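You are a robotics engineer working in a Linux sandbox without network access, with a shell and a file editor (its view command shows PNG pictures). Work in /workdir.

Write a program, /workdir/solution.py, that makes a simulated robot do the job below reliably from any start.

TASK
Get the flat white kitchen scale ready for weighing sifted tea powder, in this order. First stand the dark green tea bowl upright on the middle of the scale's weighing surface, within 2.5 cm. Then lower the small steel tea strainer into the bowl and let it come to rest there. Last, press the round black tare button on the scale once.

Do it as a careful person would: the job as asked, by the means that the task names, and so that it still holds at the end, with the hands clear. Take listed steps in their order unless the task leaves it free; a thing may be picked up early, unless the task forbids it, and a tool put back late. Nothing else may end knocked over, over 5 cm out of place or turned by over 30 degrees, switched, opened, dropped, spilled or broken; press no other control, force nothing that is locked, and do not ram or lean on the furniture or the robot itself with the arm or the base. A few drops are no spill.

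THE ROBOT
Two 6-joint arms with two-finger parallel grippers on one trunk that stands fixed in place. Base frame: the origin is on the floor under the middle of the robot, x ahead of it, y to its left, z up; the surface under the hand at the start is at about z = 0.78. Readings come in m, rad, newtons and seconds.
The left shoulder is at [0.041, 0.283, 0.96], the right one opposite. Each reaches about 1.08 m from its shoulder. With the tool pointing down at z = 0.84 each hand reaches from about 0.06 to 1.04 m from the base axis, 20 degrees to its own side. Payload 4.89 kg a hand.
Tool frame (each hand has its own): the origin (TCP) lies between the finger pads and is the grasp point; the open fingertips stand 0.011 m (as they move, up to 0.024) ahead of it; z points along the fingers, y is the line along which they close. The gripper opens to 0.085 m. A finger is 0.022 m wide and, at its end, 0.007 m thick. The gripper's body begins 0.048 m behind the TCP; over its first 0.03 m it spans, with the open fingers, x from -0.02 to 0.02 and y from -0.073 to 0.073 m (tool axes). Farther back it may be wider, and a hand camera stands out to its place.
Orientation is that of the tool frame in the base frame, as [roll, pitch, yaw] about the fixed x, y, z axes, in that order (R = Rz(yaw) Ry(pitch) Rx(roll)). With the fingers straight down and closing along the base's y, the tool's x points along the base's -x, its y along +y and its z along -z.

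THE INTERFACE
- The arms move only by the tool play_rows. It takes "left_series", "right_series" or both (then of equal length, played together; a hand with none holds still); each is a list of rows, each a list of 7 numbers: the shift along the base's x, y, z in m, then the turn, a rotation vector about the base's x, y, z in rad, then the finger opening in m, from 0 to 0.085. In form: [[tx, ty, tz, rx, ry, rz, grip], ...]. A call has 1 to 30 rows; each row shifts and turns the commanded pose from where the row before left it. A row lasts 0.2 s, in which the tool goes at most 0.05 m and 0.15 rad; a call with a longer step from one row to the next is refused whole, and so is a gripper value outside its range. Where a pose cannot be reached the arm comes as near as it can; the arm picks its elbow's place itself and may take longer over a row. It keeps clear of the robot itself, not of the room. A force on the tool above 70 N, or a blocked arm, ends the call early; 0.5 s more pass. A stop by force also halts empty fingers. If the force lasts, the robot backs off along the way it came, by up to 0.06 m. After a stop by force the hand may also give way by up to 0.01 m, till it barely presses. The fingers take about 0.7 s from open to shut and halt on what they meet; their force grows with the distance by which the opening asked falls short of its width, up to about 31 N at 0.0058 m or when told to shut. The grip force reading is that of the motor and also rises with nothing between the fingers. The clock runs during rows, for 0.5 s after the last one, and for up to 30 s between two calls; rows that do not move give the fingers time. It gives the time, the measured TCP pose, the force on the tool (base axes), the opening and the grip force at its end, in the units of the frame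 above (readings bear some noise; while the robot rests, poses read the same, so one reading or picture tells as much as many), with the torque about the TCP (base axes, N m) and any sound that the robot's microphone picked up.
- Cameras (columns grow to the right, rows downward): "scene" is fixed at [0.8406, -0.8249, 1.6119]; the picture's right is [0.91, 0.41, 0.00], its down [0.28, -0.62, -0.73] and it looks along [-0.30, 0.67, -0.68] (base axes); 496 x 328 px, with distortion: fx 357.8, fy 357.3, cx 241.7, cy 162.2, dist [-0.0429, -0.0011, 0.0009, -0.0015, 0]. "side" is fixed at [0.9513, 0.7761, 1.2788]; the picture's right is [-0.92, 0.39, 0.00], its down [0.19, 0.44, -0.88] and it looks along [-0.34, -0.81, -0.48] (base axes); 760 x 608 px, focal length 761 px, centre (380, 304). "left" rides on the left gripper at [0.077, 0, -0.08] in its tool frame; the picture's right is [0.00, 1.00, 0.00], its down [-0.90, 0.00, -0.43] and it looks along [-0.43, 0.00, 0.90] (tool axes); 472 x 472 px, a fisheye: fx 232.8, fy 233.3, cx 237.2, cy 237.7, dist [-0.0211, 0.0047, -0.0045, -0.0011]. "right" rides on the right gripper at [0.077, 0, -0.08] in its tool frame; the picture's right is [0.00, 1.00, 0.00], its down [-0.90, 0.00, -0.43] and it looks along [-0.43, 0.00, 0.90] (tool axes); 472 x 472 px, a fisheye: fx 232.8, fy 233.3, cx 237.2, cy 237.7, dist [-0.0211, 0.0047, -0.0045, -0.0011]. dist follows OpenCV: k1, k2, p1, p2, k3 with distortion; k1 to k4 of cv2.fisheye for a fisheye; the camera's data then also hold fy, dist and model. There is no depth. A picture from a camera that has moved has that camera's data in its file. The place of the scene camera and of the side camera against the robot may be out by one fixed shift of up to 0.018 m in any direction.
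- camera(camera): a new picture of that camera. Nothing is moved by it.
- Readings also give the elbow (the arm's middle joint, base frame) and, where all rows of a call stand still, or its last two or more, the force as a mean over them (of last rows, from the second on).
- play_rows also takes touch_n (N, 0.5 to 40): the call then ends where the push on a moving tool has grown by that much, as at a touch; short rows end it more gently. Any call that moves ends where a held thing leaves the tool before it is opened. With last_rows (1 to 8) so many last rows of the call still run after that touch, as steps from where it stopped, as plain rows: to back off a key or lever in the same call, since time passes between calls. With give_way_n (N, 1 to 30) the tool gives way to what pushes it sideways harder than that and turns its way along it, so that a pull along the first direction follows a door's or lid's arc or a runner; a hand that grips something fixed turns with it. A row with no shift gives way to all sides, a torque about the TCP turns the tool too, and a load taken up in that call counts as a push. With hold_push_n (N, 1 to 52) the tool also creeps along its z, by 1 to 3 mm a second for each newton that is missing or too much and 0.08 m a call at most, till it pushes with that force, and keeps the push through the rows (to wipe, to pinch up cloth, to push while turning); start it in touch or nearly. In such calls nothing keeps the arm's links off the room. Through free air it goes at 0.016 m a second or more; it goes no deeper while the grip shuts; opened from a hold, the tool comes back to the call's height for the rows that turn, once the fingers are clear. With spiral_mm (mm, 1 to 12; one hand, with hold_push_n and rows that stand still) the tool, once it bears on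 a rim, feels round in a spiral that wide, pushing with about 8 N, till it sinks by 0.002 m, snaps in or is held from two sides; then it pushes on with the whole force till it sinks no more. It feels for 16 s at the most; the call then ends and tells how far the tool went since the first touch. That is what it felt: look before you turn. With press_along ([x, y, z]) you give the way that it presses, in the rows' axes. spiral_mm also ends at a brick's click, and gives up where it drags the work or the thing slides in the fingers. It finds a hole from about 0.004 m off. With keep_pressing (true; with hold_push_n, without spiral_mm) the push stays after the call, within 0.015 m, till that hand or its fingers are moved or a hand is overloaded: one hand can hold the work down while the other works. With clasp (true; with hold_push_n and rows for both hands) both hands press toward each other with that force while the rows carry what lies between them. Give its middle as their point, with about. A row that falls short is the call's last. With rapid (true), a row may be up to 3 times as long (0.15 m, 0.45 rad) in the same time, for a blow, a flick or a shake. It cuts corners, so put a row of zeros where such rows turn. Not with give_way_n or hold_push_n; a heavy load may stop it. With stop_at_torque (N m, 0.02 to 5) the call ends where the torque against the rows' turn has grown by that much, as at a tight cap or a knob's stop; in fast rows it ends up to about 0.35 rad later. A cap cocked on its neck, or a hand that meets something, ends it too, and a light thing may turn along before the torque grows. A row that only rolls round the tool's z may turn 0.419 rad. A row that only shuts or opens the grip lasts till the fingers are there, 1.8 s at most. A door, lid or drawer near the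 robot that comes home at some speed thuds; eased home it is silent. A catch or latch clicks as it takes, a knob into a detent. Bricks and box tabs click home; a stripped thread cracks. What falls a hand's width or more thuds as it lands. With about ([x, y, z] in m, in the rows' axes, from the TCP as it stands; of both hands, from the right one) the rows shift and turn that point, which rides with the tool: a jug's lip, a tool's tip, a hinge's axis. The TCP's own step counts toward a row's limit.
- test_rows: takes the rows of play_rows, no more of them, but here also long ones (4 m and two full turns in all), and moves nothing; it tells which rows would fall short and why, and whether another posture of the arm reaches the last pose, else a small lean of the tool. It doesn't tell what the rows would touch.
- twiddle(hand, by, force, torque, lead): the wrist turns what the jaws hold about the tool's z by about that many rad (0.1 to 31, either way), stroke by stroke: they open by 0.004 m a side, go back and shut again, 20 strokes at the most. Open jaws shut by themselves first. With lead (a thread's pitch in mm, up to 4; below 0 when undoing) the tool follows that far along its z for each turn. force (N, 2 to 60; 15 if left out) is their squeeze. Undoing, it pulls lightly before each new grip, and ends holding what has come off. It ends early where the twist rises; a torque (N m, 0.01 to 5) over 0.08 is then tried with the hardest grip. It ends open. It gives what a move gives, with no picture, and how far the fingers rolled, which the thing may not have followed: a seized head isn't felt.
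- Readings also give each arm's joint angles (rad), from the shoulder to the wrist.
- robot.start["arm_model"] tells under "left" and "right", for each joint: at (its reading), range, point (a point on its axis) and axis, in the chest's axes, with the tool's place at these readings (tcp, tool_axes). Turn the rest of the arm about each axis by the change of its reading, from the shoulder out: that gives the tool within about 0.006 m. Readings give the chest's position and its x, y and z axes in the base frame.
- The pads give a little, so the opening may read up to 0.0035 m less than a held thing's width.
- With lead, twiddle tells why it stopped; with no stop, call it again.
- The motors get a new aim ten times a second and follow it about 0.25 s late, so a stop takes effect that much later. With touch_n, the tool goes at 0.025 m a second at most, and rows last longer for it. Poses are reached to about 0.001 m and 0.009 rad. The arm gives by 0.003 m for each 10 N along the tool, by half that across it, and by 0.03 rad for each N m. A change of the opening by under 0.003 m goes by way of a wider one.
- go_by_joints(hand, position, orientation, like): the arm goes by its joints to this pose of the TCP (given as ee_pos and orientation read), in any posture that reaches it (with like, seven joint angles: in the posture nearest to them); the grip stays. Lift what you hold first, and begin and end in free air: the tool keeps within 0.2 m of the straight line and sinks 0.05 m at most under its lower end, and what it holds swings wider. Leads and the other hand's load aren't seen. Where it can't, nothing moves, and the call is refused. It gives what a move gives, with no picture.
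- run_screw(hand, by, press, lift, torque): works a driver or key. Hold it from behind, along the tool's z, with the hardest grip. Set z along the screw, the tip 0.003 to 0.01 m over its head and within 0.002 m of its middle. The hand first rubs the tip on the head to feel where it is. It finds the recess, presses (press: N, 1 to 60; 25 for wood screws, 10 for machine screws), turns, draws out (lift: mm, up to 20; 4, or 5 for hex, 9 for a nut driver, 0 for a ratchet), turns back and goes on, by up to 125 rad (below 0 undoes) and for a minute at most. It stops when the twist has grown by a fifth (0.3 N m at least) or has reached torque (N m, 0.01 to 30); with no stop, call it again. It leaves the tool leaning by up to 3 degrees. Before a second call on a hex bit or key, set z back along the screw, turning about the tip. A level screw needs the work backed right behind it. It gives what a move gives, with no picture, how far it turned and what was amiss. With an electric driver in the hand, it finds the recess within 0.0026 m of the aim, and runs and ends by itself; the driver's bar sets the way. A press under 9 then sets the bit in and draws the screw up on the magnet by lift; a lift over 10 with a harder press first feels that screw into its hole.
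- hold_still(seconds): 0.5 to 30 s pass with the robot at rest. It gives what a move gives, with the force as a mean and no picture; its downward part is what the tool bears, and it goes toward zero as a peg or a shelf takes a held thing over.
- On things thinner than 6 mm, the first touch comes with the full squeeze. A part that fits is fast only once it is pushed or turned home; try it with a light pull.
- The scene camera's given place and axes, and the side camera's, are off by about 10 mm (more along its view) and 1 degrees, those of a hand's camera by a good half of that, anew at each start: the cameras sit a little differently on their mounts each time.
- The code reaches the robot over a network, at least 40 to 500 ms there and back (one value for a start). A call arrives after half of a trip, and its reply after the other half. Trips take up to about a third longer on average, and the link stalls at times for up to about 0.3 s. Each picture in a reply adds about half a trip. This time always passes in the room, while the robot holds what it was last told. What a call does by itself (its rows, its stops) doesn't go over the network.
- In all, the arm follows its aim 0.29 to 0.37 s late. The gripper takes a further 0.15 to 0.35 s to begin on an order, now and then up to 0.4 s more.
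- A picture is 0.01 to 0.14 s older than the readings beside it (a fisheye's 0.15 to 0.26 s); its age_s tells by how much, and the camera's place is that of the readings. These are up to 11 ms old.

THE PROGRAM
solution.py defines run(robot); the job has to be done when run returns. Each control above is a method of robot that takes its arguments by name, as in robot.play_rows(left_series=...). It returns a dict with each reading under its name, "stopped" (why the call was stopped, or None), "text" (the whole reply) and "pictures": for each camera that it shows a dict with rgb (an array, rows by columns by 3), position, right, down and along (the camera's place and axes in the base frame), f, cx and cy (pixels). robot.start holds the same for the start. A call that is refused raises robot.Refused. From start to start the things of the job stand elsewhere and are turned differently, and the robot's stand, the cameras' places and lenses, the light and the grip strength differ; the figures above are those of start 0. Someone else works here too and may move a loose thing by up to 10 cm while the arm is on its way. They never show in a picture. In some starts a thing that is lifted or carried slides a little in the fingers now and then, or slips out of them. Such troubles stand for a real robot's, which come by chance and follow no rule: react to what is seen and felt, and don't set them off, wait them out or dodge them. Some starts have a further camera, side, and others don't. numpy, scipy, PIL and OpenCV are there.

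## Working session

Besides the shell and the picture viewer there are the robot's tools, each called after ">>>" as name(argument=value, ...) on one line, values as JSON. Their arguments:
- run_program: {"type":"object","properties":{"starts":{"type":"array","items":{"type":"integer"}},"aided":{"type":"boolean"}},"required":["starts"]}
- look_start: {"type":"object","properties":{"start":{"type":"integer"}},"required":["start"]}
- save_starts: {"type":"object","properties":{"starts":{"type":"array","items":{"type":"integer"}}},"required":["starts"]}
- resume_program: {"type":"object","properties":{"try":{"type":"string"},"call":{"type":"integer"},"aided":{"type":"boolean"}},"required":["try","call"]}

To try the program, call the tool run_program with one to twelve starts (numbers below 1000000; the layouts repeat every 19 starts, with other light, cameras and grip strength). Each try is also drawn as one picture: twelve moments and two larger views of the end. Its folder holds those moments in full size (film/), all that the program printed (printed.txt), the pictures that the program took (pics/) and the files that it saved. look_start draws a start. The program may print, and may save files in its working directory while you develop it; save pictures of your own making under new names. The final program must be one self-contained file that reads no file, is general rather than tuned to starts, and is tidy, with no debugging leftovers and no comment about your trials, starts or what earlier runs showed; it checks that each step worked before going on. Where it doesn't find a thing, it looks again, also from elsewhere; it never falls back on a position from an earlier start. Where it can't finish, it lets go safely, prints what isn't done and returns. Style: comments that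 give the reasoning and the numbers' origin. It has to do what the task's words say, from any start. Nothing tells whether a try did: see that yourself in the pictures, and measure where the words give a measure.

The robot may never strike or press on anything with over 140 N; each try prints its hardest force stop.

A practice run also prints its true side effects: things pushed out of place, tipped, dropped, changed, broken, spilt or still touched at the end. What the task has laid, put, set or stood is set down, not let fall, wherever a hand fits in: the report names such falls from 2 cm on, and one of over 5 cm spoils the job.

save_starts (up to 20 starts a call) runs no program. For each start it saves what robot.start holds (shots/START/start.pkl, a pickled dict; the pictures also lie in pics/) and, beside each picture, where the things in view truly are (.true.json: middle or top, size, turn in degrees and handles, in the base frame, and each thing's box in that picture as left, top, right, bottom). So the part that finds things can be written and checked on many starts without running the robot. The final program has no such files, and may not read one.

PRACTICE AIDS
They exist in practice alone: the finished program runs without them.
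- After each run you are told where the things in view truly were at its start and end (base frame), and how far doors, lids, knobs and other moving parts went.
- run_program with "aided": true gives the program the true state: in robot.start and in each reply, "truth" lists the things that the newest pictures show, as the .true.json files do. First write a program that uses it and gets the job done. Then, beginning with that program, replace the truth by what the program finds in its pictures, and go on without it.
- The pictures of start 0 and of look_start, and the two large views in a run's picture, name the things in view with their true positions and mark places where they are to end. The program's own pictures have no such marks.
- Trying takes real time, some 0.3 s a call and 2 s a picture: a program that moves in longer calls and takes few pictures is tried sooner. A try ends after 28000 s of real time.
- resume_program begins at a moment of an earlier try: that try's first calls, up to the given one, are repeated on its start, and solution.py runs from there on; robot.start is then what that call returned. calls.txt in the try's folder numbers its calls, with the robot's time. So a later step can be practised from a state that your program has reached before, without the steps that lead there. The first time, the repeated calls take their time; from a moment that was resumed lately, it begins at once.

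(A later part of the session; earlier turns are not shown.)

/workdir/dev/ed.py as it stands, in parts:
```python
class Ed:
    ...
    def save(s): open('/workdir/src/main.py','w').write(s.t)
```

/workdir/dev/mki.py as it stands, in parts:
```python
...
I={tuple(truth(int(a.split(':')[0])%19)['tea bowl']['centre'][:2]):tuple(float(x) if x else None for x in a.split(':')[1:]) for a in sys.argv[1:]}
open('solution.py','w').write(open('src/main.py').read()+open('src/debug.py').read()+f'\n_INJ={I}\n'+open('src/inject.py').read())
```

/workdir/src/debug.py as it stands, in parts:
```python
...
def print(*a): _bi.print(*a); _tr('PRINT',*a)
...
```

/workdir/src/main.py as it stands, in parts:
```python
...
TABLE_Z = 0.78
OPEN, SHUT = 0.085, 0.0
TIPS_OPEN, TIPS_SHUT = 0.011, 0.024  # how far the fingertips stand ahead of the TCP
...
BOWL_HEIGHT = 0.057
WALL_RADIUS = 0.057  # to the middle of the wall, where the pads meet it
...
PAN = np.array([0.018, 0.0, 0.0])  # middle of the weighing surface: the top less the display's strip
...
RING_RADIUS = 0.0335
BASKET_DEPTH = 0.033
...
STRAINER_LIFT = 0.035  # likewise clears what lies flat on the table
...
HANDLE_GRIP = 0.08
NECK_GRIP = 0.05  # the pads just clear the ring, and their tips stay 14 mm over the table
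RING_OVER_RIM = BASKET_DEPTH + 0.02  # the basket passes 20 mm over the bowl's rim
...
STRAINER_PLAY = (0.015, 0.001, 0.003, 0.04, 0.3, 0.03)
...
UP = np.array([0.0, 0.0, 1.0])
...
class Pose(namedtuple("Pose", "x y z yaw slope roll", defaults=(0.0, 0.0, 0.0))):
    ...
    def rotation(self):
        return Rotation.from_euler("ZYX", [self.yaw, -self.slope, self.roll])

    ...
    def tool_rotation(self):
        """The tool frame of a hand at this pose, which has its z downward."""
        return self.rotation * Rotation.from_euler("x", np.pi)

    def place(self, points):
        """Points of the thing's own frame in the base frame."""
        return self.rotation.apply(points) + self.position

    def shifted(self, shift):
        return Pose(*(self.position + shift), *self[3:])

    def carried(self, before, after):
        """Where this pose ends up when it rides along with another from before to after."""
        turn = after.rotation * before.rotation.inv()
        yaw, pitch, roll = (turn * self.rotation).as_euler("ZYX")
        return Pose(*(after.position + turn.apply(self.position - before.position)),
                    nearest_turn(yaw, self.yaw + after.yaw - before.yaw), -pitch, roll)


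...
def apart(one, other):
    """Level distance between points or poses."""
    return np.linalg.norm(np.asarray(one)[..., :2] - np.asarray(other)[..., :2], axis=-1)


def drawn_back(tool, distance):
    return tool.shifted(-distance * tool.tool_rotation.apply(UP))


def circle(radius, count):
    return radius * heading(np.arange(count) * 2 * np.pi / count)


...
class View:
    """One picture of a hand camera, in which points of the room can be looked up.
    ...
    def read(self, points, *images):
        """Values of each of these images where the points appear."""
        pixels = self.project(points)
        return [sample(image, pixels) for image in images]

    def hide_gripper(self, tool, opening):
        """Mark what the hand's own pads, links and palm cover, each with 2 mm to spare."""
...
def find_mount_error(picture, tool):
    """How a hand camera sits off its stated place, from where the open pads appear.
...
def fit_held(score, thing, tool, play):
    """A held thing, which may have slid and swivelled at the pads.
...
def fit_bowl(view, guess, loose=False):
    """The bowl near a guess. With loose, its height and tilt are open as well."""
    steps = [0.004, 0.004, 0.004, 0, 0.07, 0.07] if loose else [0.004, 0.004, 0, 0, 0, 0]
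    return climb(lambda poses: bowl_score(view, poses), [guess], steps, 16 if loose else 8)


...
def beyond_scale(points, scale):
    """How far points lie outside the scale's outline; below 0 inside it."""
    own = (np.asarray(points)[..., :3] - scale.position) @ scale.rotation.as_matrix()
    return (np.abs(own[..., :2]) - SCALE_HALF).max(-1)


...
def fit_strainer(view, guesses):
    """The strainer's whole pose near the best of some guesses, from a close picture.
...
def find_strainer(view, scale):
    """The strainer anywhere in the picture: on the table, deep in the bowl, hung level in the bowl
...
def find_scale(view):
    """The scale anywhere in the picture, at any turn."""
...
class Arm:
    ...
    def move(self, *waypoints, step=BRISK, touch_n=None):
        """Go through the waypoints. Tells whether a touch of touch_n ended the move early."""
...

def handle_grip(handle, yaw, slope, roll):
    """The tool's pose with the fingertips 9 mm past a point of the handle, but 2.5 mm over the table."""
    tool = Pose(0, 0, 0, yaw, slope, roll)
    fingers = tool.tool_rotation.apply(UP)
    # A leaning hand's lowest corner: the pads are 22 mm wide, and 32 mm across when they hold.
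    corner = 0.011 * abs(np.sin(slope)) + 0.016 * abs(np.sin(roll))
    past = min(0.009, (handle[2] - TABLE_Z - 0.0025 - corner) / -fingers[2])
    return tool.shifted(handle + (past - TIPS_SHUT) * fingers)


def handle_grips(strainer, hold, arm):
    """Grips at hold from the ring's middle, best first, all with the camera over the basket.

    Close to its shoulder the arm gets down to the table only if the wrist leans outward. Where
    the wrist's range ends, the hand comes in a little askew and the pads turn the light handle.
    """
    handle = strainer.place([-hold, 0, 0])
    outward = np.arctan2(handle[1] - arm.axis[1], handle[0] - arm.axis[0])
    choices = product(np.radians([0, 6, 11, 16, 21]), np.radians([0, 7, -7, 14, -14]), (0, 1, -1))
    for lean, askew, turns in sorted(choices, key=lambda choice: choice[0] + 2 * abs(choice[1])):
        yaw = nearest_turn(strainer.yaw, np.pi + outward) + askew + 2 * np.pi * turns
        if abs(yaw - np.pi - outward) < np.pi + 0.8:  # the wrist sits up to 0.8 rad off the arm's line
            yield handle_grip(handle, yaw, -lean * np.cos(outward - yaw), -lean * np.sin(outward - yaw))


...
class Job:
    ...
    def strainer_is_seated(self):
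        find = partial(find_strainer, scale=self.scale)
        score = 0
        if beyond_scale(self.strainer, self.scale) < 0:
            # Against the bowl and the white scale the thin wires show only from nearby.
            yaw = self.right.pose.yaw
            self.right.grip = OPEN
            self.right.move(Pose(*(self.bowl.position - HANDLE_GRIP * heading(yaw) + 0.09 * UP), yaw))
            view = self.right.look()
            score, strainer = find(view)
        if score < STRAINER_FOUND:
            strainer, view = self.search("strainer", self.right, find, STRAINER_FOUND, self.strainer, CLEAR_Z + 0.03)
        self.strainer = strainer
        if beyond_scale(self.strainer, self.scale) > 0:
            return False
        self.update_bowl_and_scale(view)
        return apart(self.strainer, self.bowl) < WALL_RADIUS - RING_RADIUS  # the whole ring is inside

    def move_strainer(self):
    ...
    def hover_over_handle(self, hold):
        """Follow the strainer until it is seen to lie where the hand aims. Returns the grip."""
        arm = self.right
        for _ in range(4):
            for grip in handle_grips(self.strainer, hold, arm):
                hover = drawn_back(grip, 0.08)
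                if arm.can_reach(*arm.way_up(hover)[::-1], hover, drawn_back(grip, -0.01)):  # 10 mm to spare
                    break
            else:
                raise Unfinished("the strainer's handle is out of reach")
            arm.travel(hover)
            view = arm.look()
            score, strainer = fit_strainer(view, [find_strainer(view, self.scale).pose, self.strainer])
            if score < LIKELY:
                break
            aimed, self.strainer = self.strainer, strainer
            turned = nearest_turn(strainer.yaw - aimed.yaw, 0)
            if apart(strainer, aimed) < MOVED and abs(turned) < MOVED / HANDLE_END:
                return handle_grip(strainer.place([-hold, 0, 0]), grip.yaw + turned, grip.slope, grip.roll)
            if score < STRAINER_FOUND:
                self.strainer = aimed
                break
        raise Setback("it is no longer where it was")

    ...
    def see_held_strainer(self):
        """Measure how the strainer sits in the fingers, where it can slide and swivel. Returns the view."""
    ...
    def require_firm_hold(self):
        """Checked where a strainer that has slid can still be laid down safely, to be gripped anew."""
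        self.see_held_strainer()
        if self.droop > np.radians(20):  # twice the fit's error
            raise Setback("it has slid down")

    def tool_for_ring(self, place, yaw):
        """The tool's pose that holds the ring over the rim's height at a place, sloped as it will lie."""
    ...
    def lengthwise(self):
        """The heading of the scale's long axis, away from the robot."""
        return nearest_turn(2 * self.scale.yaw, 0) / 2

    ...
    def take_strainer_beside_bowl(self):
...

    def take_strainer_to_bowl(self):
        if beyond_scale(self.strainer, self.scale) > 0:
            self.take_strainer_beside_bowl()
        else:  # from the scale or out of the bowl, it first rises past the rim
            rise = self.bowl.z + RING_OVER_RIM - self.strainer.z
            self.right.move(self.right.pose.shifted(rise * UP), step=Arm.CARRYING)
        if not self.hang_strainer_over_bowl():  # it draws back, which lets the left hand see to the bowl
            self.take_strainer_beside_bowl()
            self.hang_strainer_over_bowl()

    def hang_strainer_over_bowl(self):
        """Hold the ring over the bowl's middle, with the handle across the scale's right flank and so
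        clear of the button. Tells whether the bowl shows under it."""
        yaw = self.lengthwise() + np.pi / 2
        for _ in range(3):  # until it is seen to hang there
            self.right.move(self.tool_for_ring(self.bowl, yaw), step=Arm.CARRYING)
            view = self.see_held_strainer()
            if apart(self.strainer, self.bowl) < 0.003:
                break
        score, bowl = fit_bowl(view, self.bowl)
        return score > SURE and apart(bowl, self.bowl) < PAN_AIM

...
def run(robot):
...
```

View /workdir/dev/slips.png

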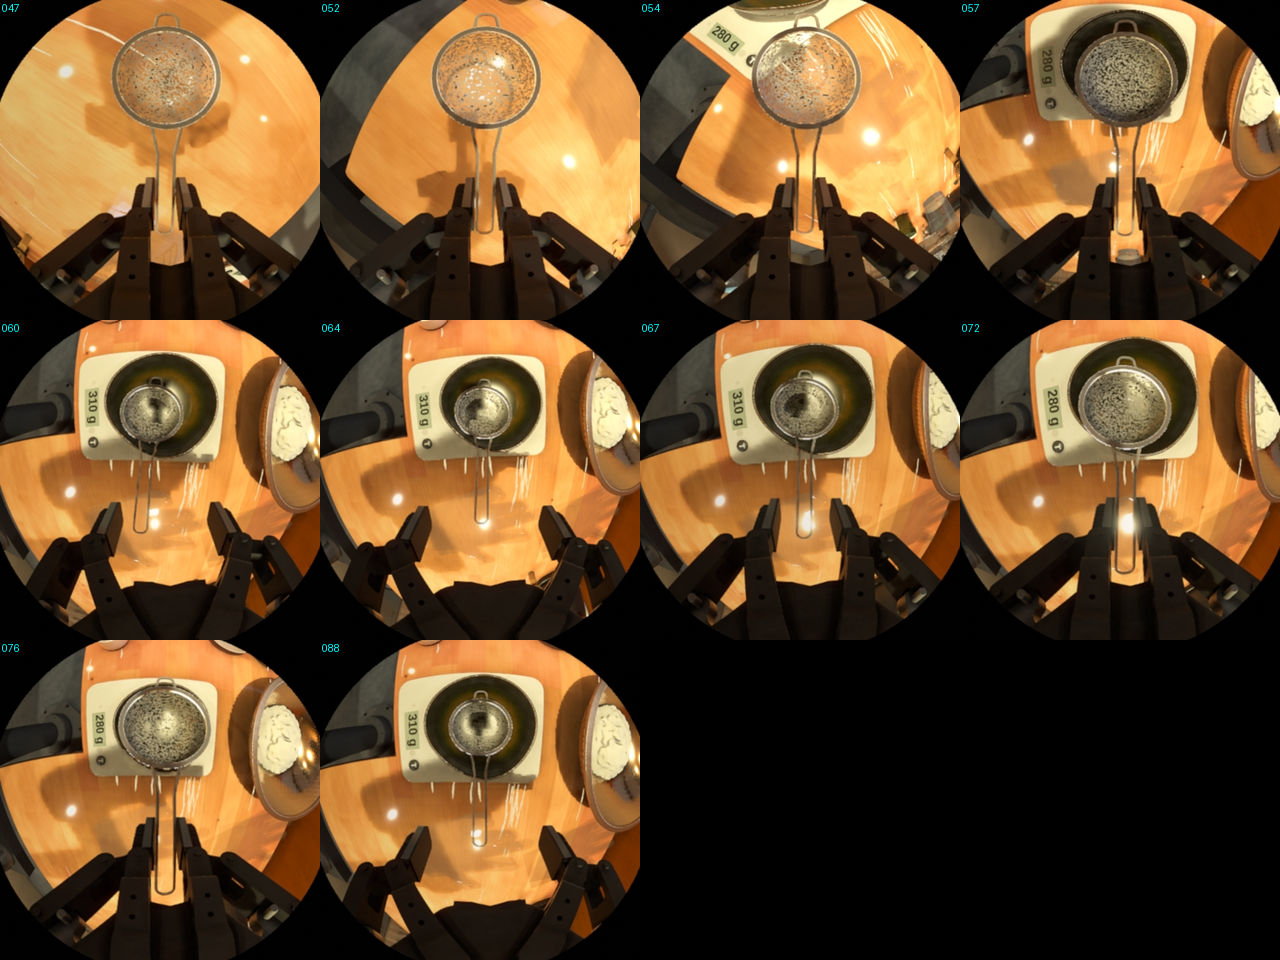

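```bash
cd /workdir && cat > dev/t_sag.py <<'EOF'
import sys, glob, json, numpy as np, cv2
sys.path.insert(0,'src')
from main import *
from PIL import Image
from multiprocessing import Pool
cv2.setNumThreads(1)
def load(f):
    d=json.load(open(f)); d={k:(np.array(v) if isinstance(v,list) else v) for k,v in d.items()}
    d['rgb']=np.array(Image.open(f[:-4]+'png').convert('RGB')); return d
d0=load('start0/pics/000_right.json'); a=np.arctan2(abs(d0['along'][0]),abs(d0['along'][2]))
C=np.array([[0,1,0],[-np.cos(a),0,-np.sin(a)],[-np.sin(a),0,np.cos(a)]]).T
def tool_of(d):
    R=Rotation.from_matrix(np.column_stack([d['right'],d['down'],d['along']])@C.T)
    y,p,r=(R*Rotation.from_euler('x',-np.pi)).as_euler('ZYX')
    return Pose(*(d['position']-R.apply([.077,0,-.08])),y,-p,r)
def one(run):
    fs=sorted(glob.glob(run+'/pics/*_right.json')); P=[load(f) for f in fs]; T=[tool_of(d) for d in P]
    best=max((find_mount_error(P[i],T[i]) for i in range(2)),key=lambda x:x[0]); err=best[1]
    def view(i,o): v=View(P[i],err); v.hide_gripper(T[i],o); return v
    scale=find_scale(view(0,OPEN)).pose; out=[]
    for i in range(2,len(P)-3):
        dz=T[i].z-T[i+1].z
        if .02<dz<.05 and T[i].z<.91 and apart(T[i],T[i+1])<.03 and apart(T[i+1],T[i+2])<.03 and abs(T[i+2].z-T[i+1].z)<.02:
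            v=view(i,OPEN); f0=find_strainer(v,scale).pose; S=fit_strainer(v,[f0,f0]).pose
            S2=fit_strainer(view(i+1,.04),[S]).pose
            at=T[i+2].shifted(-STRAINER_LIFT*UP); S0=S; at0=at
            line=f"{run[-3:]} {fs[i+2][-14:-11]} lie z{1000*(S.z-TABLE_Z):3.0f}/{1000*(S2.z-TABLE_Z):3.0f} s{np.degrees(S.slope):3.0f} tip{1000*(drawn_back(at,-TIPS_SHUT).z-TABLE_Z):4.1f}"
            for j in range(i+2,i+6):
                if T[j].z>1 or (j>i+2 and int(fs[j][-14:-11])-int(fs[j-1][-14:-11])>7): break
                F=fit_held(partial(held_strainer_score,view(j,.016)),S.carried(at,T[j]),T[j],STRAINER_PLAY); S,at=F.pose,T[j]
                E=S0.carried(at0,T[j]); h=T[j].rotation.inv().apply(S.position-T[j].position)
                line+=f" | d{np.degrees(E.slope-S.slope):3.0f} sag{1000*(E.z-S.z):3.0f} h{1000*h[2]:4.0f}"
            out.append(line)
    return out
if __name__=='__main__':
    runs=sorted(sum((glob.glob(f'runs/{k}_start*') for k in sys.argv[1:]),[]))
    for o in Pool().map(one,runs): print('\n'.join(o))
EOF
python3 dev/t_sag.py 018 019 020
```

```text
200 050 lie z 35/ 37 s 14 tip 7.7 | d -1 sag -1 h   5 | d -1 sag -2 h   6 | d -1 sag -1 h   6 | d -1 sag -1 h   6
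201 055 lie z 35/ 37 s 14 tip 9.7 | d -3 sag -3 h  18 | d -2 sag -4 h  19 | d -1 sag -3 h  19 | d -1 sag -3 h  19
202 048 lie z 36/ 39 s 14 tip 7.1 | d  2 sag  3 h   2 | d  2 sag  2 h   3 | d  1 sag  3 h   3 | d  2 sag  2 h   3
203 059 lie z 35/ 37 s 14 tip 6.5 | d  2 sag  1 h  -2 | d  2 sag  1 h  -1 | d  0 sag -0 h  -0 | d  1 sag  0 h  -1
204 052 lie z 37/ 39 s 14 tip 9.9 | d  0 sag  1 h   2 | d 29 sag 40 h -37
204 073 lie z 35/ 36 s 14 tip 7.0 | d -2 sag -1 h   5 | d -2 sag -1 h   5 | d -3 sag -1 h   5 | d -2 sag -0 h   4
205 047 lie z 35/ 38 s 14 tip 6.3 | d  2 sag  3 h   2 | d  5 sag  6 h  -2 | d  6 sag  6 h  -2 | d 10 sag 11 h  -7
206 050 lie z 37/ 39 s 15 tip 6.9 | d  1 sag  2 h   4 | d  1 sag  2 h   4 | d  1 sag  1 h   4 | d  2 sag  2 h   4
207 063 lie z 35/ 38 s 14 tip 9.2 | d  1 sag  2 h   1 | d  1 sag  1 h   1 | d  1 sag  2 h   1 | d  2 sag  2 h   0
208 053 lie z 36/ 40 s 13 tip 6.8 | d  1 sag  1 h  12 | d -0 sag  1 h  13 | d -0 sag  1 h  12 | d  0 sag  1 h  12
209 059 lie z 35/ 37 s 14 tip 7.2 | d -1 sag  0 h   2 | d  0 sag  1 h   1 | d -3 sag -4 h   4 | d -0 sag  0 h   1
210 050 lie z 35/ 37 s 14 tip 6.3 | d  1 sag  1 h   4 | d  1 sag  1 h   4 | d  2 sag  2 h   3 | d  2 sag  2 h   3
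211 048 lie z 35/ 38 s 14 tip 6.5 | d  1 sag  2 h   3 | d  2 sag  3 h   2 | d  2 sag  2 h   2 | d  2 sag  2 h   2
212 062 lie z 37/ 40 s 14 tip 8.2 | d  3 sag  3 h   2 | d  3 sag  3 h   2 | d  5 sag  3 h   2 | d  5 sag  2 h   2
213 060 lie z 35/ 36 s 14 tip 6.1 | d -1 sag -0 h   8 | d -1 sag -1 h   8 | d  1 sag -1 h   7 | d -2 sag -2 h   8
214 047 lie z 39/ 38 s 15 tip 7.5 | d 26 sag 36 h -28
214 065 lie z 35/ 41 s 15 tip 7.1 | d  0 sag  0 h   4
214 083 lie z 35/ 37 s 14 tip 5.7 | d  0 sag -0 h   6 | d  0 sag -1 h   6 | d -2 sag -2 h   7 | d -2 sag -2 h   7
215 058 lie z 38/ 39 s 15 tip 6.3 | d  2 sag  3 h   5 | d  3 sag  3 h   5 | d  3 sag  3 h   5 | d  1 sag  2 h   5
216 048 lie z 34/ 34 s 14 tip 8.5 | d  0 sag  0 h   2
216 066 lie z 36/ 38 s 14 tip 8.1 | d  1 sag  1 h   3 | d  2 sag  2 h   3 | d  0 sag  1 h   4 | d  4 sag  6 h  -2
217 054 lie z 35/ 36 s 14 tip 6.5 | d 23 sag 32 h -27 | d 23 sag 33 h -28
217 077 lie z 37/ 40 s 15 tip 7.2 | d -1 sag  0 h   5 | d -1 sag  1 h   5 | d  3 sag  5 h  -0 | d  3 sag  6 h  -1
218 051 lie z 35/ 37 s 14 tip 7.0 | d  1 sag  1 h   4 | d  1 sag  1 h   4 | d  2 sag  3 h   4 | d  2 sag  3 h   3
219 047 lie z 38/ 37 s 15 tip 8.0 | d  0 sag  2 h   3 | d  2 sag  3 h   3 | d  1 sag  3 h   3 | d  2 sag  2 h   3
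220 064 lie z 41/ 41 s 21 tip 4.7 | d  5 sag  6 h  20 | d  5 sag  6 h  20 | d  6 sag  5 h  19 | d  5 sag  5 h  20
221 059 lie z 35/ 37 s 14 tip 6.6 | d -3 sag -4 h   8 | d -1 sag -1 h   5 | d -2 sag -1 h   6 | d -2 sag -0 h   5
222 050 lie z 36/ 34 s 14 tip 7.4 | d  0 sag  1 h   1 | d 23 sag 33 h -31
222 075 lie z 35/ 36 s 14 tip 8.3 | d  1 sag  1 h   2 | d  2 sag  1 h   2 | d  2 sag  1 h   2 | d  1 sag  1 h   2
223 048 lie z 35/ 37 s 14 tip 7.3 | d -1 sag -0 h   4 | d -1 sag -1 h   4 | d  3 sag  3 h   1 | d  4 sag  3 h   1
300 052 lie z 37/ 36 s 15 tip 7.8 | d  1 sag  0 h   5 | d  1 sag -0 h   5 | d  0 sag -0 h   5 | d -0 sag -0 h   5
301 048 lie z 36/ 40 s 14 tip 5.8 | d  1 sag  2 h   4 | d  1 sag  1 h   5 | d  5 sag  6 h  -1 | d 14 sag 18 h -13
302 051 lie z 38/ 37 s 14 tip 5.7 | d  3 sag  4 h   4 | d  2 sag  4 h   5 | d  1 sag  4 h   4 | d  2 sag  4 h   4
303 050 lie z 37/ 38 s 14 tip 8.4 | d  1 sag  1 h  12 | d  1 sag  1 h  12 | d  4 sag  3 h   9 | d  5 sag  5 h   7
304 063 lie z 37/ 40 s 14 tip 7.9 | d  2 sag  3 h  -1 | d  1 sag  3 h  -0 | d  1 sag  3 h  -0 | d  1 sag  4 h  -1
305 047 lie z 32/ 35 s 13 tip 7.8 | d 16 sag 21 h -21 | d 16 sag 20 h -20 | d 17 sag 22 h -21 | d 22 sag 30 h -29
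306 048 lie z 35/ 38 s 14 tip 7.7 | d  1 sag  1 h   3 | d  1 sag  1 h   3 | d -1 sag -1 h   3 | d -1 sag -1 h   3
307 048 lie z 37/ 36 s 14 tip 9.6 | d  1 sag  1 h   2 | d  5 sag  6 h  -3 | d  7 sag  7 h  -5 | d 10 sag 11 h  -9
308 055 lie z 35/ 36 s 14 tip 7.6 | d -1 sag -1 h   8 | d -2 sag -2 h   8 | d -1 sag -0 h   8 | d -0 sag -0 h   8
309 048 lie z 35/ 38 s 14 tip 8.5 | d -1 sag -1 h   3 | d -0 sag -0 h   3 | d -2 sag -0 h   3 | d -1 sag  0 h   3
310 048 lie z 41/ 37 s 16 tip 9.2 | d  4 sag  6 h   2 | d  4 sag  6 h   3 | d  8 sag 12 h  -4 | d  8 sag 12 h  -3
311 065 lie z 36/ 38 s 14 tip 9.2 | d  0 sag  0 h   2 | d -0 sag  0 h   2 | d  3 sag  4 h  -2 | d  2 sag  4 h  -2
```

```bash
cd /workdir && python3 - <<'EOF'
p='src/main.py'
s=open(p).read()
def rep(a,b):
    global s
    assert s.count(a)==1,(s.count(a),a)
    s=s.replace(a,b)
rep('''np.radians(20):  # twice the fit's error
''','''np.radians(12):  # the fit is good to 5 degrees
''')
rep('''def handle_grip(handle, yaw, slope, roll):
    """The tool's pose with the fingertips 9 mm past a point of the handle, but 2.5 mm over the table."""
    tool = Pose(0, 0, 0, yaw, slope, roll)
    fingers = tool.tool_rotation.apply(UP)
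''','''def handle_grip(strainer, hold, yaw, slope, roll):
    """The tool's pose that takes the handle at hold from the ring's middle, and stays 2.5 mm over the table."""
    handle = strainer.place([-hold, 0, 0])
    tool = Pose(0, 0, 0, yaw, slope, roll)
    fingers = tool.tool_rotation.apply(UP)
    # Farther out, the basket has more leverage to swivel the handle out past the fingertips.
    bite = np.interp(hold, [NECK_GRIP, HANDLE_GRIP], [0.009, 0.013])
''')
rep('past = min(0.009, (handle','past = min(bite, (handle')
rep('yield handle_grip(handle, yaw,','yield handle_grip(strainer, hold, yaw,')
rep('return handle_grip(strainer.place([-hold, 0, 0]), grip.yaw','return handle_grip(strainer, hold, grip.yaw')
rep('''        return apart(self.strainer, self.bowl) < WALL_RADIUS - RING_RADIUS  # the whole ring is inside
''','''        return self.ring_is_within_rim()

    def ring_is_within_rim(self):
        return apart(self.strainer, self.bowl) < WALL_RADIUS - RING_RADIUS
''')
a=s.index('    def take_strainer_to_bowl(self):'); b=s.index('            view = self.see_held_strainer()\n            if apart(self.strainer, self.bowl) < 0.003')
s=s[:a]+'''    def raise_strainer_over_rim(self):
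        rise = self.bowl.z + RING_OVER_RIM - self.strainer.z
        self.right.move(self.right.pose.shifted(rise * UP), step=Arm.CARRYING)

    def take_strainer_to_bowl(self):
        if beyond_scale(self.strainer, self.scale) > 0:
            self.take_strainer_beside_bowl()
        elif not self.ring_is_within_rim():
            self.raise_strainer_over_rim()
        if not self.hang_strainer_in_bowl():  # it draws back, which lets the left hand see to the bowl
            self.raise_strainer_over_rim()
            self.take_strainer_beside_bowl()
            self.hang_strainer_in_bowl()

    def hang_strainer_in_bowl(self):
        """Hold the basket amid the bowl's mouth, with the handle across the scale's right flank and so
        clear of the button. Tells whether the bowl shows around it."""
        yaw = self.lengthwise() + np.pi / 2
        for _ in range(3):  # until it is seen to hang there
            over = self.tool_for_ring(self.bowl, yaw)
            # Once past the rim it dips to 28 mm over its seat, so that it cannot fall far.
            dipped = over.shifted(-BASKET_DEPTH * UP)
            way = [dipped] if self.ring_is_within_rim() else [over, dipped]
            self.right.move(*way, step=Arm.CARRYING)
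'''+s[b:]
open(p,'w').write(s)
EOF
cp src/main.py solution.py && python3 -m py_compile solution.py && awk 'length>120' solution.py | wc -l
sed -i 's/T\[i\].z<.91 and/T[i].z<.98 and/' dev/t_sag.py && python3 - <<'EOF'
import sys; sys.path.insert(0,'/workdir/dev'); sys.argv=['x']
import os; os.chdir('/workdir')
import t_sag
print('\n'.join(t_sag.one('runs/020_start305')))
EOF
```

```text
0
305 047 lie z 32/ 35 s 13 tip 7.8 | d 16 sag 21 h -21 | d 16 sag 20 h -20 | d 17 sag 22 h -21 | d 22 sag 30 h -29
305 072 lie z 69/ 68 s-16 tip81.2 | d  2 sag  4 h -40 | d -0 sag  4 h -40
```

>>> run_program(starts=[400,410,417,415])

```text
start 400: the program ran to its end; ended at 140 s after 82 calls; force stops 0; side effects: none; picture: runs/021_start400/film.png
truly, at the start (base frame, m): tea bowl middle [0.9, 0.389, 0.81], turned 102.0 degrees; kitchen scale pan top [0.748, -0.03, 0.798], turned -90.0 degrees; tea strainer middle [0.49, -0.37, 0.804], turned -145.0 degrees; kitchen scale tare button middle [0.644, -0.085, 0.799], slid to -0.0 (shut 0.0, open 0.002); plastic cup middle [0.682, 0.279, 0.926], turned -90.0 degrees; plastic cup middle [0.682, 0.279, 0.921], turned -90.0 degrees; plastic cup middle [0.682, 0.279, 0.916], turned -90.0 degrees; plastic cup middle [0.682, 0.279, 0.911], turned -90.0 degrees; plastic cup middle [0.682, 0.279, 0.906], turned -90.0 degrees; plastic cup middle [0.682, 0.279, 0.901], turned -90.0 degrees; plastic cup middle [0.682, 0.279, 0.896], turned -90.0 degrees; plastic cup middle [0.682, 0.279, 0.891], turned -90.0 degrees; plastic cup middle [0.682, 0.279, 0.886], turned -90.0 degrees; plastic cup middle [0.682, 0.279, 0.881], turned -90.0 degrees; plastic cup middle [0.682, 0.279, 0.876], turned -90.0 degrees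; plastic cup middle [0.682, 0.279, 0.872], turned -90.0 degrees
truly, at the end (base frame, m): tea bowl middle [0.752, -0.031, 0.828], turned 82.0 degrees; kitchen scale pan top [0.748, -0.03, 0.798], turned -90.0 degrees; tea strainer middle [0.758, -0.075, 0.855], turned 89.0 degrees; kitchen scale tare button middle [0.644, -0.085, 0.799], slid to -0.0 (shut 0.0, open 0.002); plastic cup middle [0.682, 0.279, 0.926], turned -90.0 degrees; plastic cup middle [0.682, 0.279, 0.921], turned -90.0 degrees; plastic cup middle [0.682, 0.279, 0.916], turned -90.0 degrees; plastic cup middle [0.682, 0.279, 0.911], turned -90.0 degrees; plastic cup middle [0.682, 0.279, 0.906], turned -90.0 degrees; plastic cup middle [0.682, 0.279, 0.901], turned -90.0 degrees; plastic cup middle [0.682, 0.279, 0.896], turned -90.0 degrees; plastic cup middle [0.682, 0.279, 0.891], turned -90.0 degrees; plastic cup middle [0.682, 0.279, 0.886], turned -90.0 degrees; plastic cup middle [0.682, 0.279, 0.881], turned -90.0 degrees; plastic cup middle [0.682, 0.279, 0.876], turned -90.0 degrees; plastic cup middle [0.682, 0.279, 0.872], turned -90.0 degrees
truly, parts that move: kitchen scale tare button slides from 0 (shut) to 2 (open) mm: -0 at the start, -0 to -0 on the way, -0 at the end
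Trying the strainer again: it slipped out of the fingers.
Done: the bowl stands 7 mm from the middle of the scale, the strainer rests in it, and tare is pressed.

start 410: the program ran to its end; ended at 125 s after 71 calls; force stops 0; side effects: none; picture: runs/021_start410/film.png
truly, at the start (base frame, m): tea bowl middle [0.865, 0.402, 0.81], turned 90.0 degrees; kitchen scale pan top [0.698, -0.03, 0.798], turned -90.0 degrees; tea strainer middle [0.297, -0.356, 0.803], turned -2.0 degrees; kitchen scale tare button middle [0.594, -0.085, 0.799], slid to -0.0 (shut 0.0, open 0.002); plastic cup middle [0.632, 0.279, 0.926], turned -90.0 degrees; plastic cup middle [0.632, 0.279, 0.921], turned -90.0 degrees; plastic cup middle [0.632, 0.279, 0.916], turned -90.0 degrees; plastic cup middle [0.632, 0.279, 0.911], turned -90.0 degrees; plastic cup middle [0.632, 0.279, 0.906], turned -90.0 degrees; plastic cup middle [0.632, 0.279, 0.901], turned -90.0 degrees; plastic cup middle [0.632, 0.279, 0.896], turned -90.0 degrees; plastic cup middle [0.632, 0.279, 0.891], turned -90.0 degrees; plastic cup middle [0.632, 0.279, 0.886], turned -90.0 degrees; plastic cup middle [0.632, 0.279, 0.881], turned -90.0 degrees; plastic cup middle [0.632, 0.279, 0.876], turned -90.0 degrees; plastic cup middle [0.632, 0.279, 0.872], turned -90.0 degrees
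truly, at the end (base frame, m): tea bowl middle [0.701, -0.031, 0.828], turned 80.0 degrees; kitchen scale pan top [0.698, -0.03, 0.798], turned -90.0 degrees; tea strainer middle [0.695, -0.071, 0.855], turned 84.0 degrees; kitchen scale tare button middle [0.594, -0.085, 0.799], slid to -0.0 (shut 0.0, open 0.002); plastic cup middle [0.632, 0.279, 0.926], turned -90.0 degrees; plastic cup middle [0.632, 0.279, 0.921], turned -90.0 degrees; plastic cup middle [0.632, 0.279, 0.916], turned -90.0 degrees; plastic cup middle [0.632, 0.279, 0.911], turned -90.0 degrees; plastic cup middle [0.632, 0.279, 0.906], turned -90.0 degrees; plastic cup middle [0.632, 0.279, 0.901], turned -90.0 degrees; plastic cup middle [0.632, 0.279, 0.896], turned -90.0 degrees; plastic cup middle [0.632, 0.279, 0.891], turned -90.0 degrees; plastic cup middle [0.632, 0.279, 0.886], turned -90.0 degrees; plastic cup middle [0.632, 0.279, 0.881], turned -90.0 degrees; plastic cup middle [0.632, 0.279, 0.876], turned -90.0 degrees; plastic cup middle [0.632, 0.279, 0.872], turned -90.0 degrees
truly, parts that move: kitchen scale tare button slides from 0 (shut) to 2 (open) mm: -0 at the start, -0 to -0 on the way, -0 at the end
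Done: the bowl stands 3 mm from the middle of the scale, the strainer rests in it, and tare is pressed.

start 417: the program ran to its end; ended at 144 s after 88 calls; force stops 0; side effects: none; picture: runs/021_start417/film.png
truly, at the start (base frame, m): tea bowl middle [0.841, 0.378, 0.81], turned 41.0 degrees; kitchen scale pan top [0.698, 0.02, 0.798], turned -90.0 degrees; tea strainer middle [0.315, -0.309, 0.804], turned 29.0 degrees; kitchen scale tare button middle [0.594, -0.035, 0.799], slid to -0.0 (shut 0.0, open 0.002); plastic cup middle [0.632, 0.329, 0.926], turned -90.0 degrees; plastic cup middle [0.632, 0.329, 0.921], turned -90.0 degrees; plastic cup middle [0.632, 0.329, 0.916], turned -90.0 degrees; plastic cup middle [0.632, 0.329, 0.911], turned -90.0 degrees; plastic cup middle [0.632, 0.329, 0.906], turned -90.0 degrees; plastic cup middle [0.632, 0.329, 0.901], turned -90.0 degrees; plastic cup middle [0.632, 0.329, 0.896], turned -90.0 degrees; plastic cup middle [0.632, 0.329, 0.891], turned -90.0 degrees; plastic cup middle [0.632, 0.329, 0.886], turned -90.0 degrees; plastic cup middle [0.632, 0.329, 0.881], turned -90.0 degrees; plastic cup middle [0.632, 0.329, 0.876], turned -90.0 degrees; plastic cup middle [0.632, 0.329, 0.872], turned -90.0 degrees
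truly, at the end (base frame, m): tea bowl middle [0.698, 0.018, 0.828], turned 22.0 degrees; kitchen scale pan top [0.698, 0.02, 0.798], turned -90.0 degrees; tea strainer middle [0.7, -0.03, 0.857], turned 90.0 degrees; kitchen scale tare button middle [0.594, -0.035, 0.799], slid to -0.0 (shut 0.0, open 0.002); plastic cup middle [0.632, 0.329, 0.926], turned -90.0 degrees; plastic cup middle [0.632, 0.329, 0.921], turned -90.0 degrees; plastic cup middle [0.632, 0.329, 0.916], turned -90.0 degrees; plastic cup middle [0.632, 0.329, 0.911], turned -90.0 degrees; plastic cup middle [0.632, 0.329, 0.906], turned -90.0 degrees; plastic cup middle [0.632, 0.329, 0.901], turned -90.0 degrees; plastic cup middle [0.632, 0.329, 0.896], turned -90.0 degrees; plastic cup middle [0.632, 0.329, 0.891], turned -90.0 degrees; plastic cup middle [0.632, 0.329, 0.886], turned -90.0 degrees; plastic cup middle [0.632, 0.329, 0.881], turned -90.0 degrees; plastic cup middle [0.632, 0.329, 0.876], turned -90.0 degrees; plastic cup middle [0.632, 0.329, 0.872], turned -90.0 degrees
truly, parts that move: kitchen scale tare button slides from 0 (shut) to 2 (open) mm: -0 at the start, -0 to -0 on the way, -0 at the end
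Trying the strainer again: it has slid down.
Done: the bowl stands 4 mm from the middle of the scale, the strainer rests in it, and tare is pressed.

start 415: the program ran to its end; ended at 126 s after 67 calls; force stops 0; side effects: none; picture: runs/021_start415/film.png
truly, at the start (base frame, m): tea bowl middle [0.851, 0.302, 0.81], turned -67.0 degrees; kitchen scale pan top [0.698, -0.08, 0.798], turned -90.0 degrees; tea strainer middle [0.422, -0.362, 0.804], turned 44.0 degrees; kitchen scale tare button middle [0.594, -0.135, 0.799], slid to -0.0 (shut 0.0, open 0.002); plastic cup middle [0.632, 0.229, 0.926], turned -90.0 degrees; plastic cup middle [0.632, 0.229, 0.921], turned -90.0 degrees; plastic cup middle [0.632, 0.229, 0.916], turned -90.0 degrees; plastic cup middle [0.632, 0.229, 0.911], turned -90.0 degrees; plastic cup middle [0.632, 0.229, 0.906], turned -90.0 degrees; plastic cup middle [0.632, 0.229, 0.901], turned -90.0 degrees; plastic cup middle [0.632, 0.229, 0.896], turned -90.0 degrees; plastic cup middle [0.632, 0.229, 0.891], turned -90.0 degrees; plastic cup middle [0.632, 0.229, 0.886], turned -90.0 degrees; plastic cup middle [0.632, 0.229, 0.881], turned -90.0 degrees; plastic cup middle [0.632, 0.229, 0.876], turned -90.0 degrees; plastic cup middle [0.632, 0.229, 0.872], turned -90.0 degrees
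truly, at the end (base frame, m): tea bowl middle [0.698, -0.08, 0.828], turned -81.0 degrees; kitchen scale pan top [0.698, -0.08, 0.798], turned -90.0 degrees; tea strainer middle [0.698, -0.126, 0.856], turned 89.0 degrees; kitchen scale tare button middle [0.594, -0.135, 0.799], slid to -0.0 (shut 0.0, open 0.002); plastic cup middle [0.632, 0.229, 0.926], turned -90.0 degrees; plastic cup middle [0.632, 0.229, 0.921], turned -90.0 degrees; plastic cup middle [0.632, 0.229, 0.916], turned -90.0 degrees; plastic cup middle [0.632, 0.229, 0.911], turned -90.0 degrees; plastic cup middle [0.632, 0.229, 0.906], turned -90.0 degrees; plastic cup middle [0.632, 0.229, 0.901], turned -90.0 degrees; plastic cup middle [0.632, 0.229, 0.896], turned -90.0 degrees; plastic cup middle [0.632, 0.229, 0.891], turned -90.0 degrees; plastic cup middle [0.632, 0.229, 0.886], turned -90.0 degrees; plastic cup middle [0.632, 0.229, 0.881], turned -90.0 degrees; plastic cup middle [0.632, 0.229, 0.876], turned -90.0 degrees; plastic cup middle [0.632, 0.229, 0.872], turned -90.0 degrees
truly, parts that move: kitchen scale tare button slides from 0 (shut) to 2 (open) mm: -0 at the start, -0 to -0 on the way, -0 at the end
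Done: the bowl stands 2 mm from the middle of the scale, the strainer rests in it, and tare is pressed.
```

```bash
cd /workdir && python3 - <<'EOF'
p='dev/t_sag.py'
s=open(p).read()
s=s.replace('''h{1000*h[2]:4.0f}"
''','''q{F.score:.2f}"
                if apart(S,scale.place(PAN))<.03:
                    B=fit_bowl(view(j,.016),Pose(*(scale.place(PAN)+BOWL_HEIGHT*UP)))
                    line+=f" BOWL q{B.score:.2f} off{1000*apart(B.pose,S):2.0f} ring{1000*(S.z-B.pose.z):3.0f} #{fs[j][-14:-11]}"
''')
open(p,'w').write(s)
EOF
python3 dev/t_sag.py 021 | tee dev/sag.txt; python3 - <<'EOF'
import re
from PIL import Image
it=[(l[:3],re.findall(r'#(\d+)',l)[-1]) for l in open('/workdir/dev/sag.txt') if '#' in l]
W=Image.new('RGB',(320*len(it),320))
for i,(s,n) in enumerate(it): W.paste(Image.open(f'/workdir/runs/021_start{s}/pics/{n}_right.png').resize((320,320),Image.LANCZOS),(320*i,0))
W.save('/workdir/dev/slips.png')
EOF
```

```text
400 048 lie z 35/ 36 s 14 tip 1.0 | d  1 sag  1 q0.81
400 069 lie z 37/ 37 s 14 tip 5.8 | d  2 sag  2 q0.79 | d  2 sag  2 q0.86 | d  5 sag  6 q0.76 | d  6 sag  9 q0.89 BOWL q0.88 off 7 ring 17 #079
410 057 lie z 35/ 41 s 14 tip 4.7 | d -4 sag -1 q0.79 | d -3 sag -1 q0.80 | d -4 sag -1 q0.77 | d -3 sag -1 q0.84 BOWL q0.65 off 1 ring 20 #067
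415 048 lie z 37/ 39 s 14 tip 4.6 | d  1 sag  1 q0.83 | d  1 sag  1 q0.84 | d  1 sag  1 q0.78 | d  1 sag  1 q0.90 BOWL q0.81 off10 ring 20 #058
417 052 lie z 35/ 38 s 14 tip 2.1 | d 25 sag 35 q0.75
417 073 lie z 35/ 37 s 14 tip 0.8 | d  2 sag  1 q0.82 | d  3 sag  2 q0.83 | d  1 sag  2 q0.75 | d  4 sag  6 q0.90 BOWL q0.67 off 3 ring 16 #083
```

View /workdir/dev/slips.png

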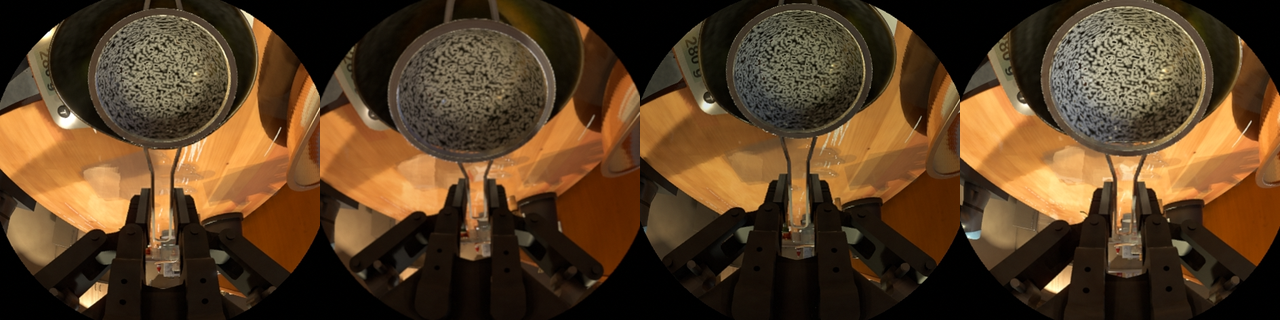

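```bash
cd /workdir && cat > dev/t_dip.py <<'EOF'
import re
from t_sag import *
it=[(l[:3],re.findall(r'#(\d+)',l)[-1]) for l in open('dev/sag.txt') if '#' in l]
def job(a):
    s,n=a; run=glob.glob(f'runs/*_start{s}')[-1]; fs=sorted(glob.glob(run+'/pics/*_right.json'))
    P=[load(f) for f in fs[:2]]; err=max((find_mount_error(p,tool_of(p)) for p in P),key=lambda x:x[0])[1]
    v=View(P[0],err); v.hide_gripper(tool_of(P[0]),OPEN); scale=find_scale(v).pose
    d=load(f'{run}/pics/{n}_right.json'); v=View(d,err); v.hide_gripper(tool_of(d),.016)
    B=Pose(*(scale.place(PAN)+BOWL_HEIGHT*UP)); line=s
    for r in (.005,.03,.05,.08):
        R=np.array([(f.score,1000*apart(f.pose,g)) for g in map(B.shifted,circle(r,12)) for f in [fit_bowl(v,g)]])
        near=R[R[:,1]<20,0]
        line+=f" | r{1000*r:.0f}: "+(f"q {R[:,0].min():.2f}-{R[:,0].max():.2f} off {R[:,1].min():.0f}-{R[:,1].max():.0f}" if r<.01 else f"best q within 20mm {max(near,default=0):.2f}")
    return line
print('\n'.join(Pool().map(job,it)))
EOF
python3 dev/t_dip.py
```

```text
400 | r5: q 0.88-0.88 off 2-12 | r30: best q within 20mm 0.40 | r50: best q within 20mm 0.26 | r80: best q within 20mm 0.29
410 | r5: q 0.65-0.65 off 3-13 | r30: best q within 20mm 0.53 | r50: best q within 20mm 0.26 | r80: best q within 20mm 0.21
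415 | r5: q 0.81-0.81 off 4-14 | r30: best q within 20mm 0.28 | r50: best q within 20mm 0.24 | r80: best q within 20mm 0.28
417 | r5: q 0.67-0.67 off 2-12 | r30: best q within 20mm 0.62 | r50: best q within 20mm 0.28 | r80: best q within 20mm 0.21
```

```bash
cd /workdir && cp src/main.py src/main_021.py && cmp src/main.py solution.py && echo same
```

```text
same
```

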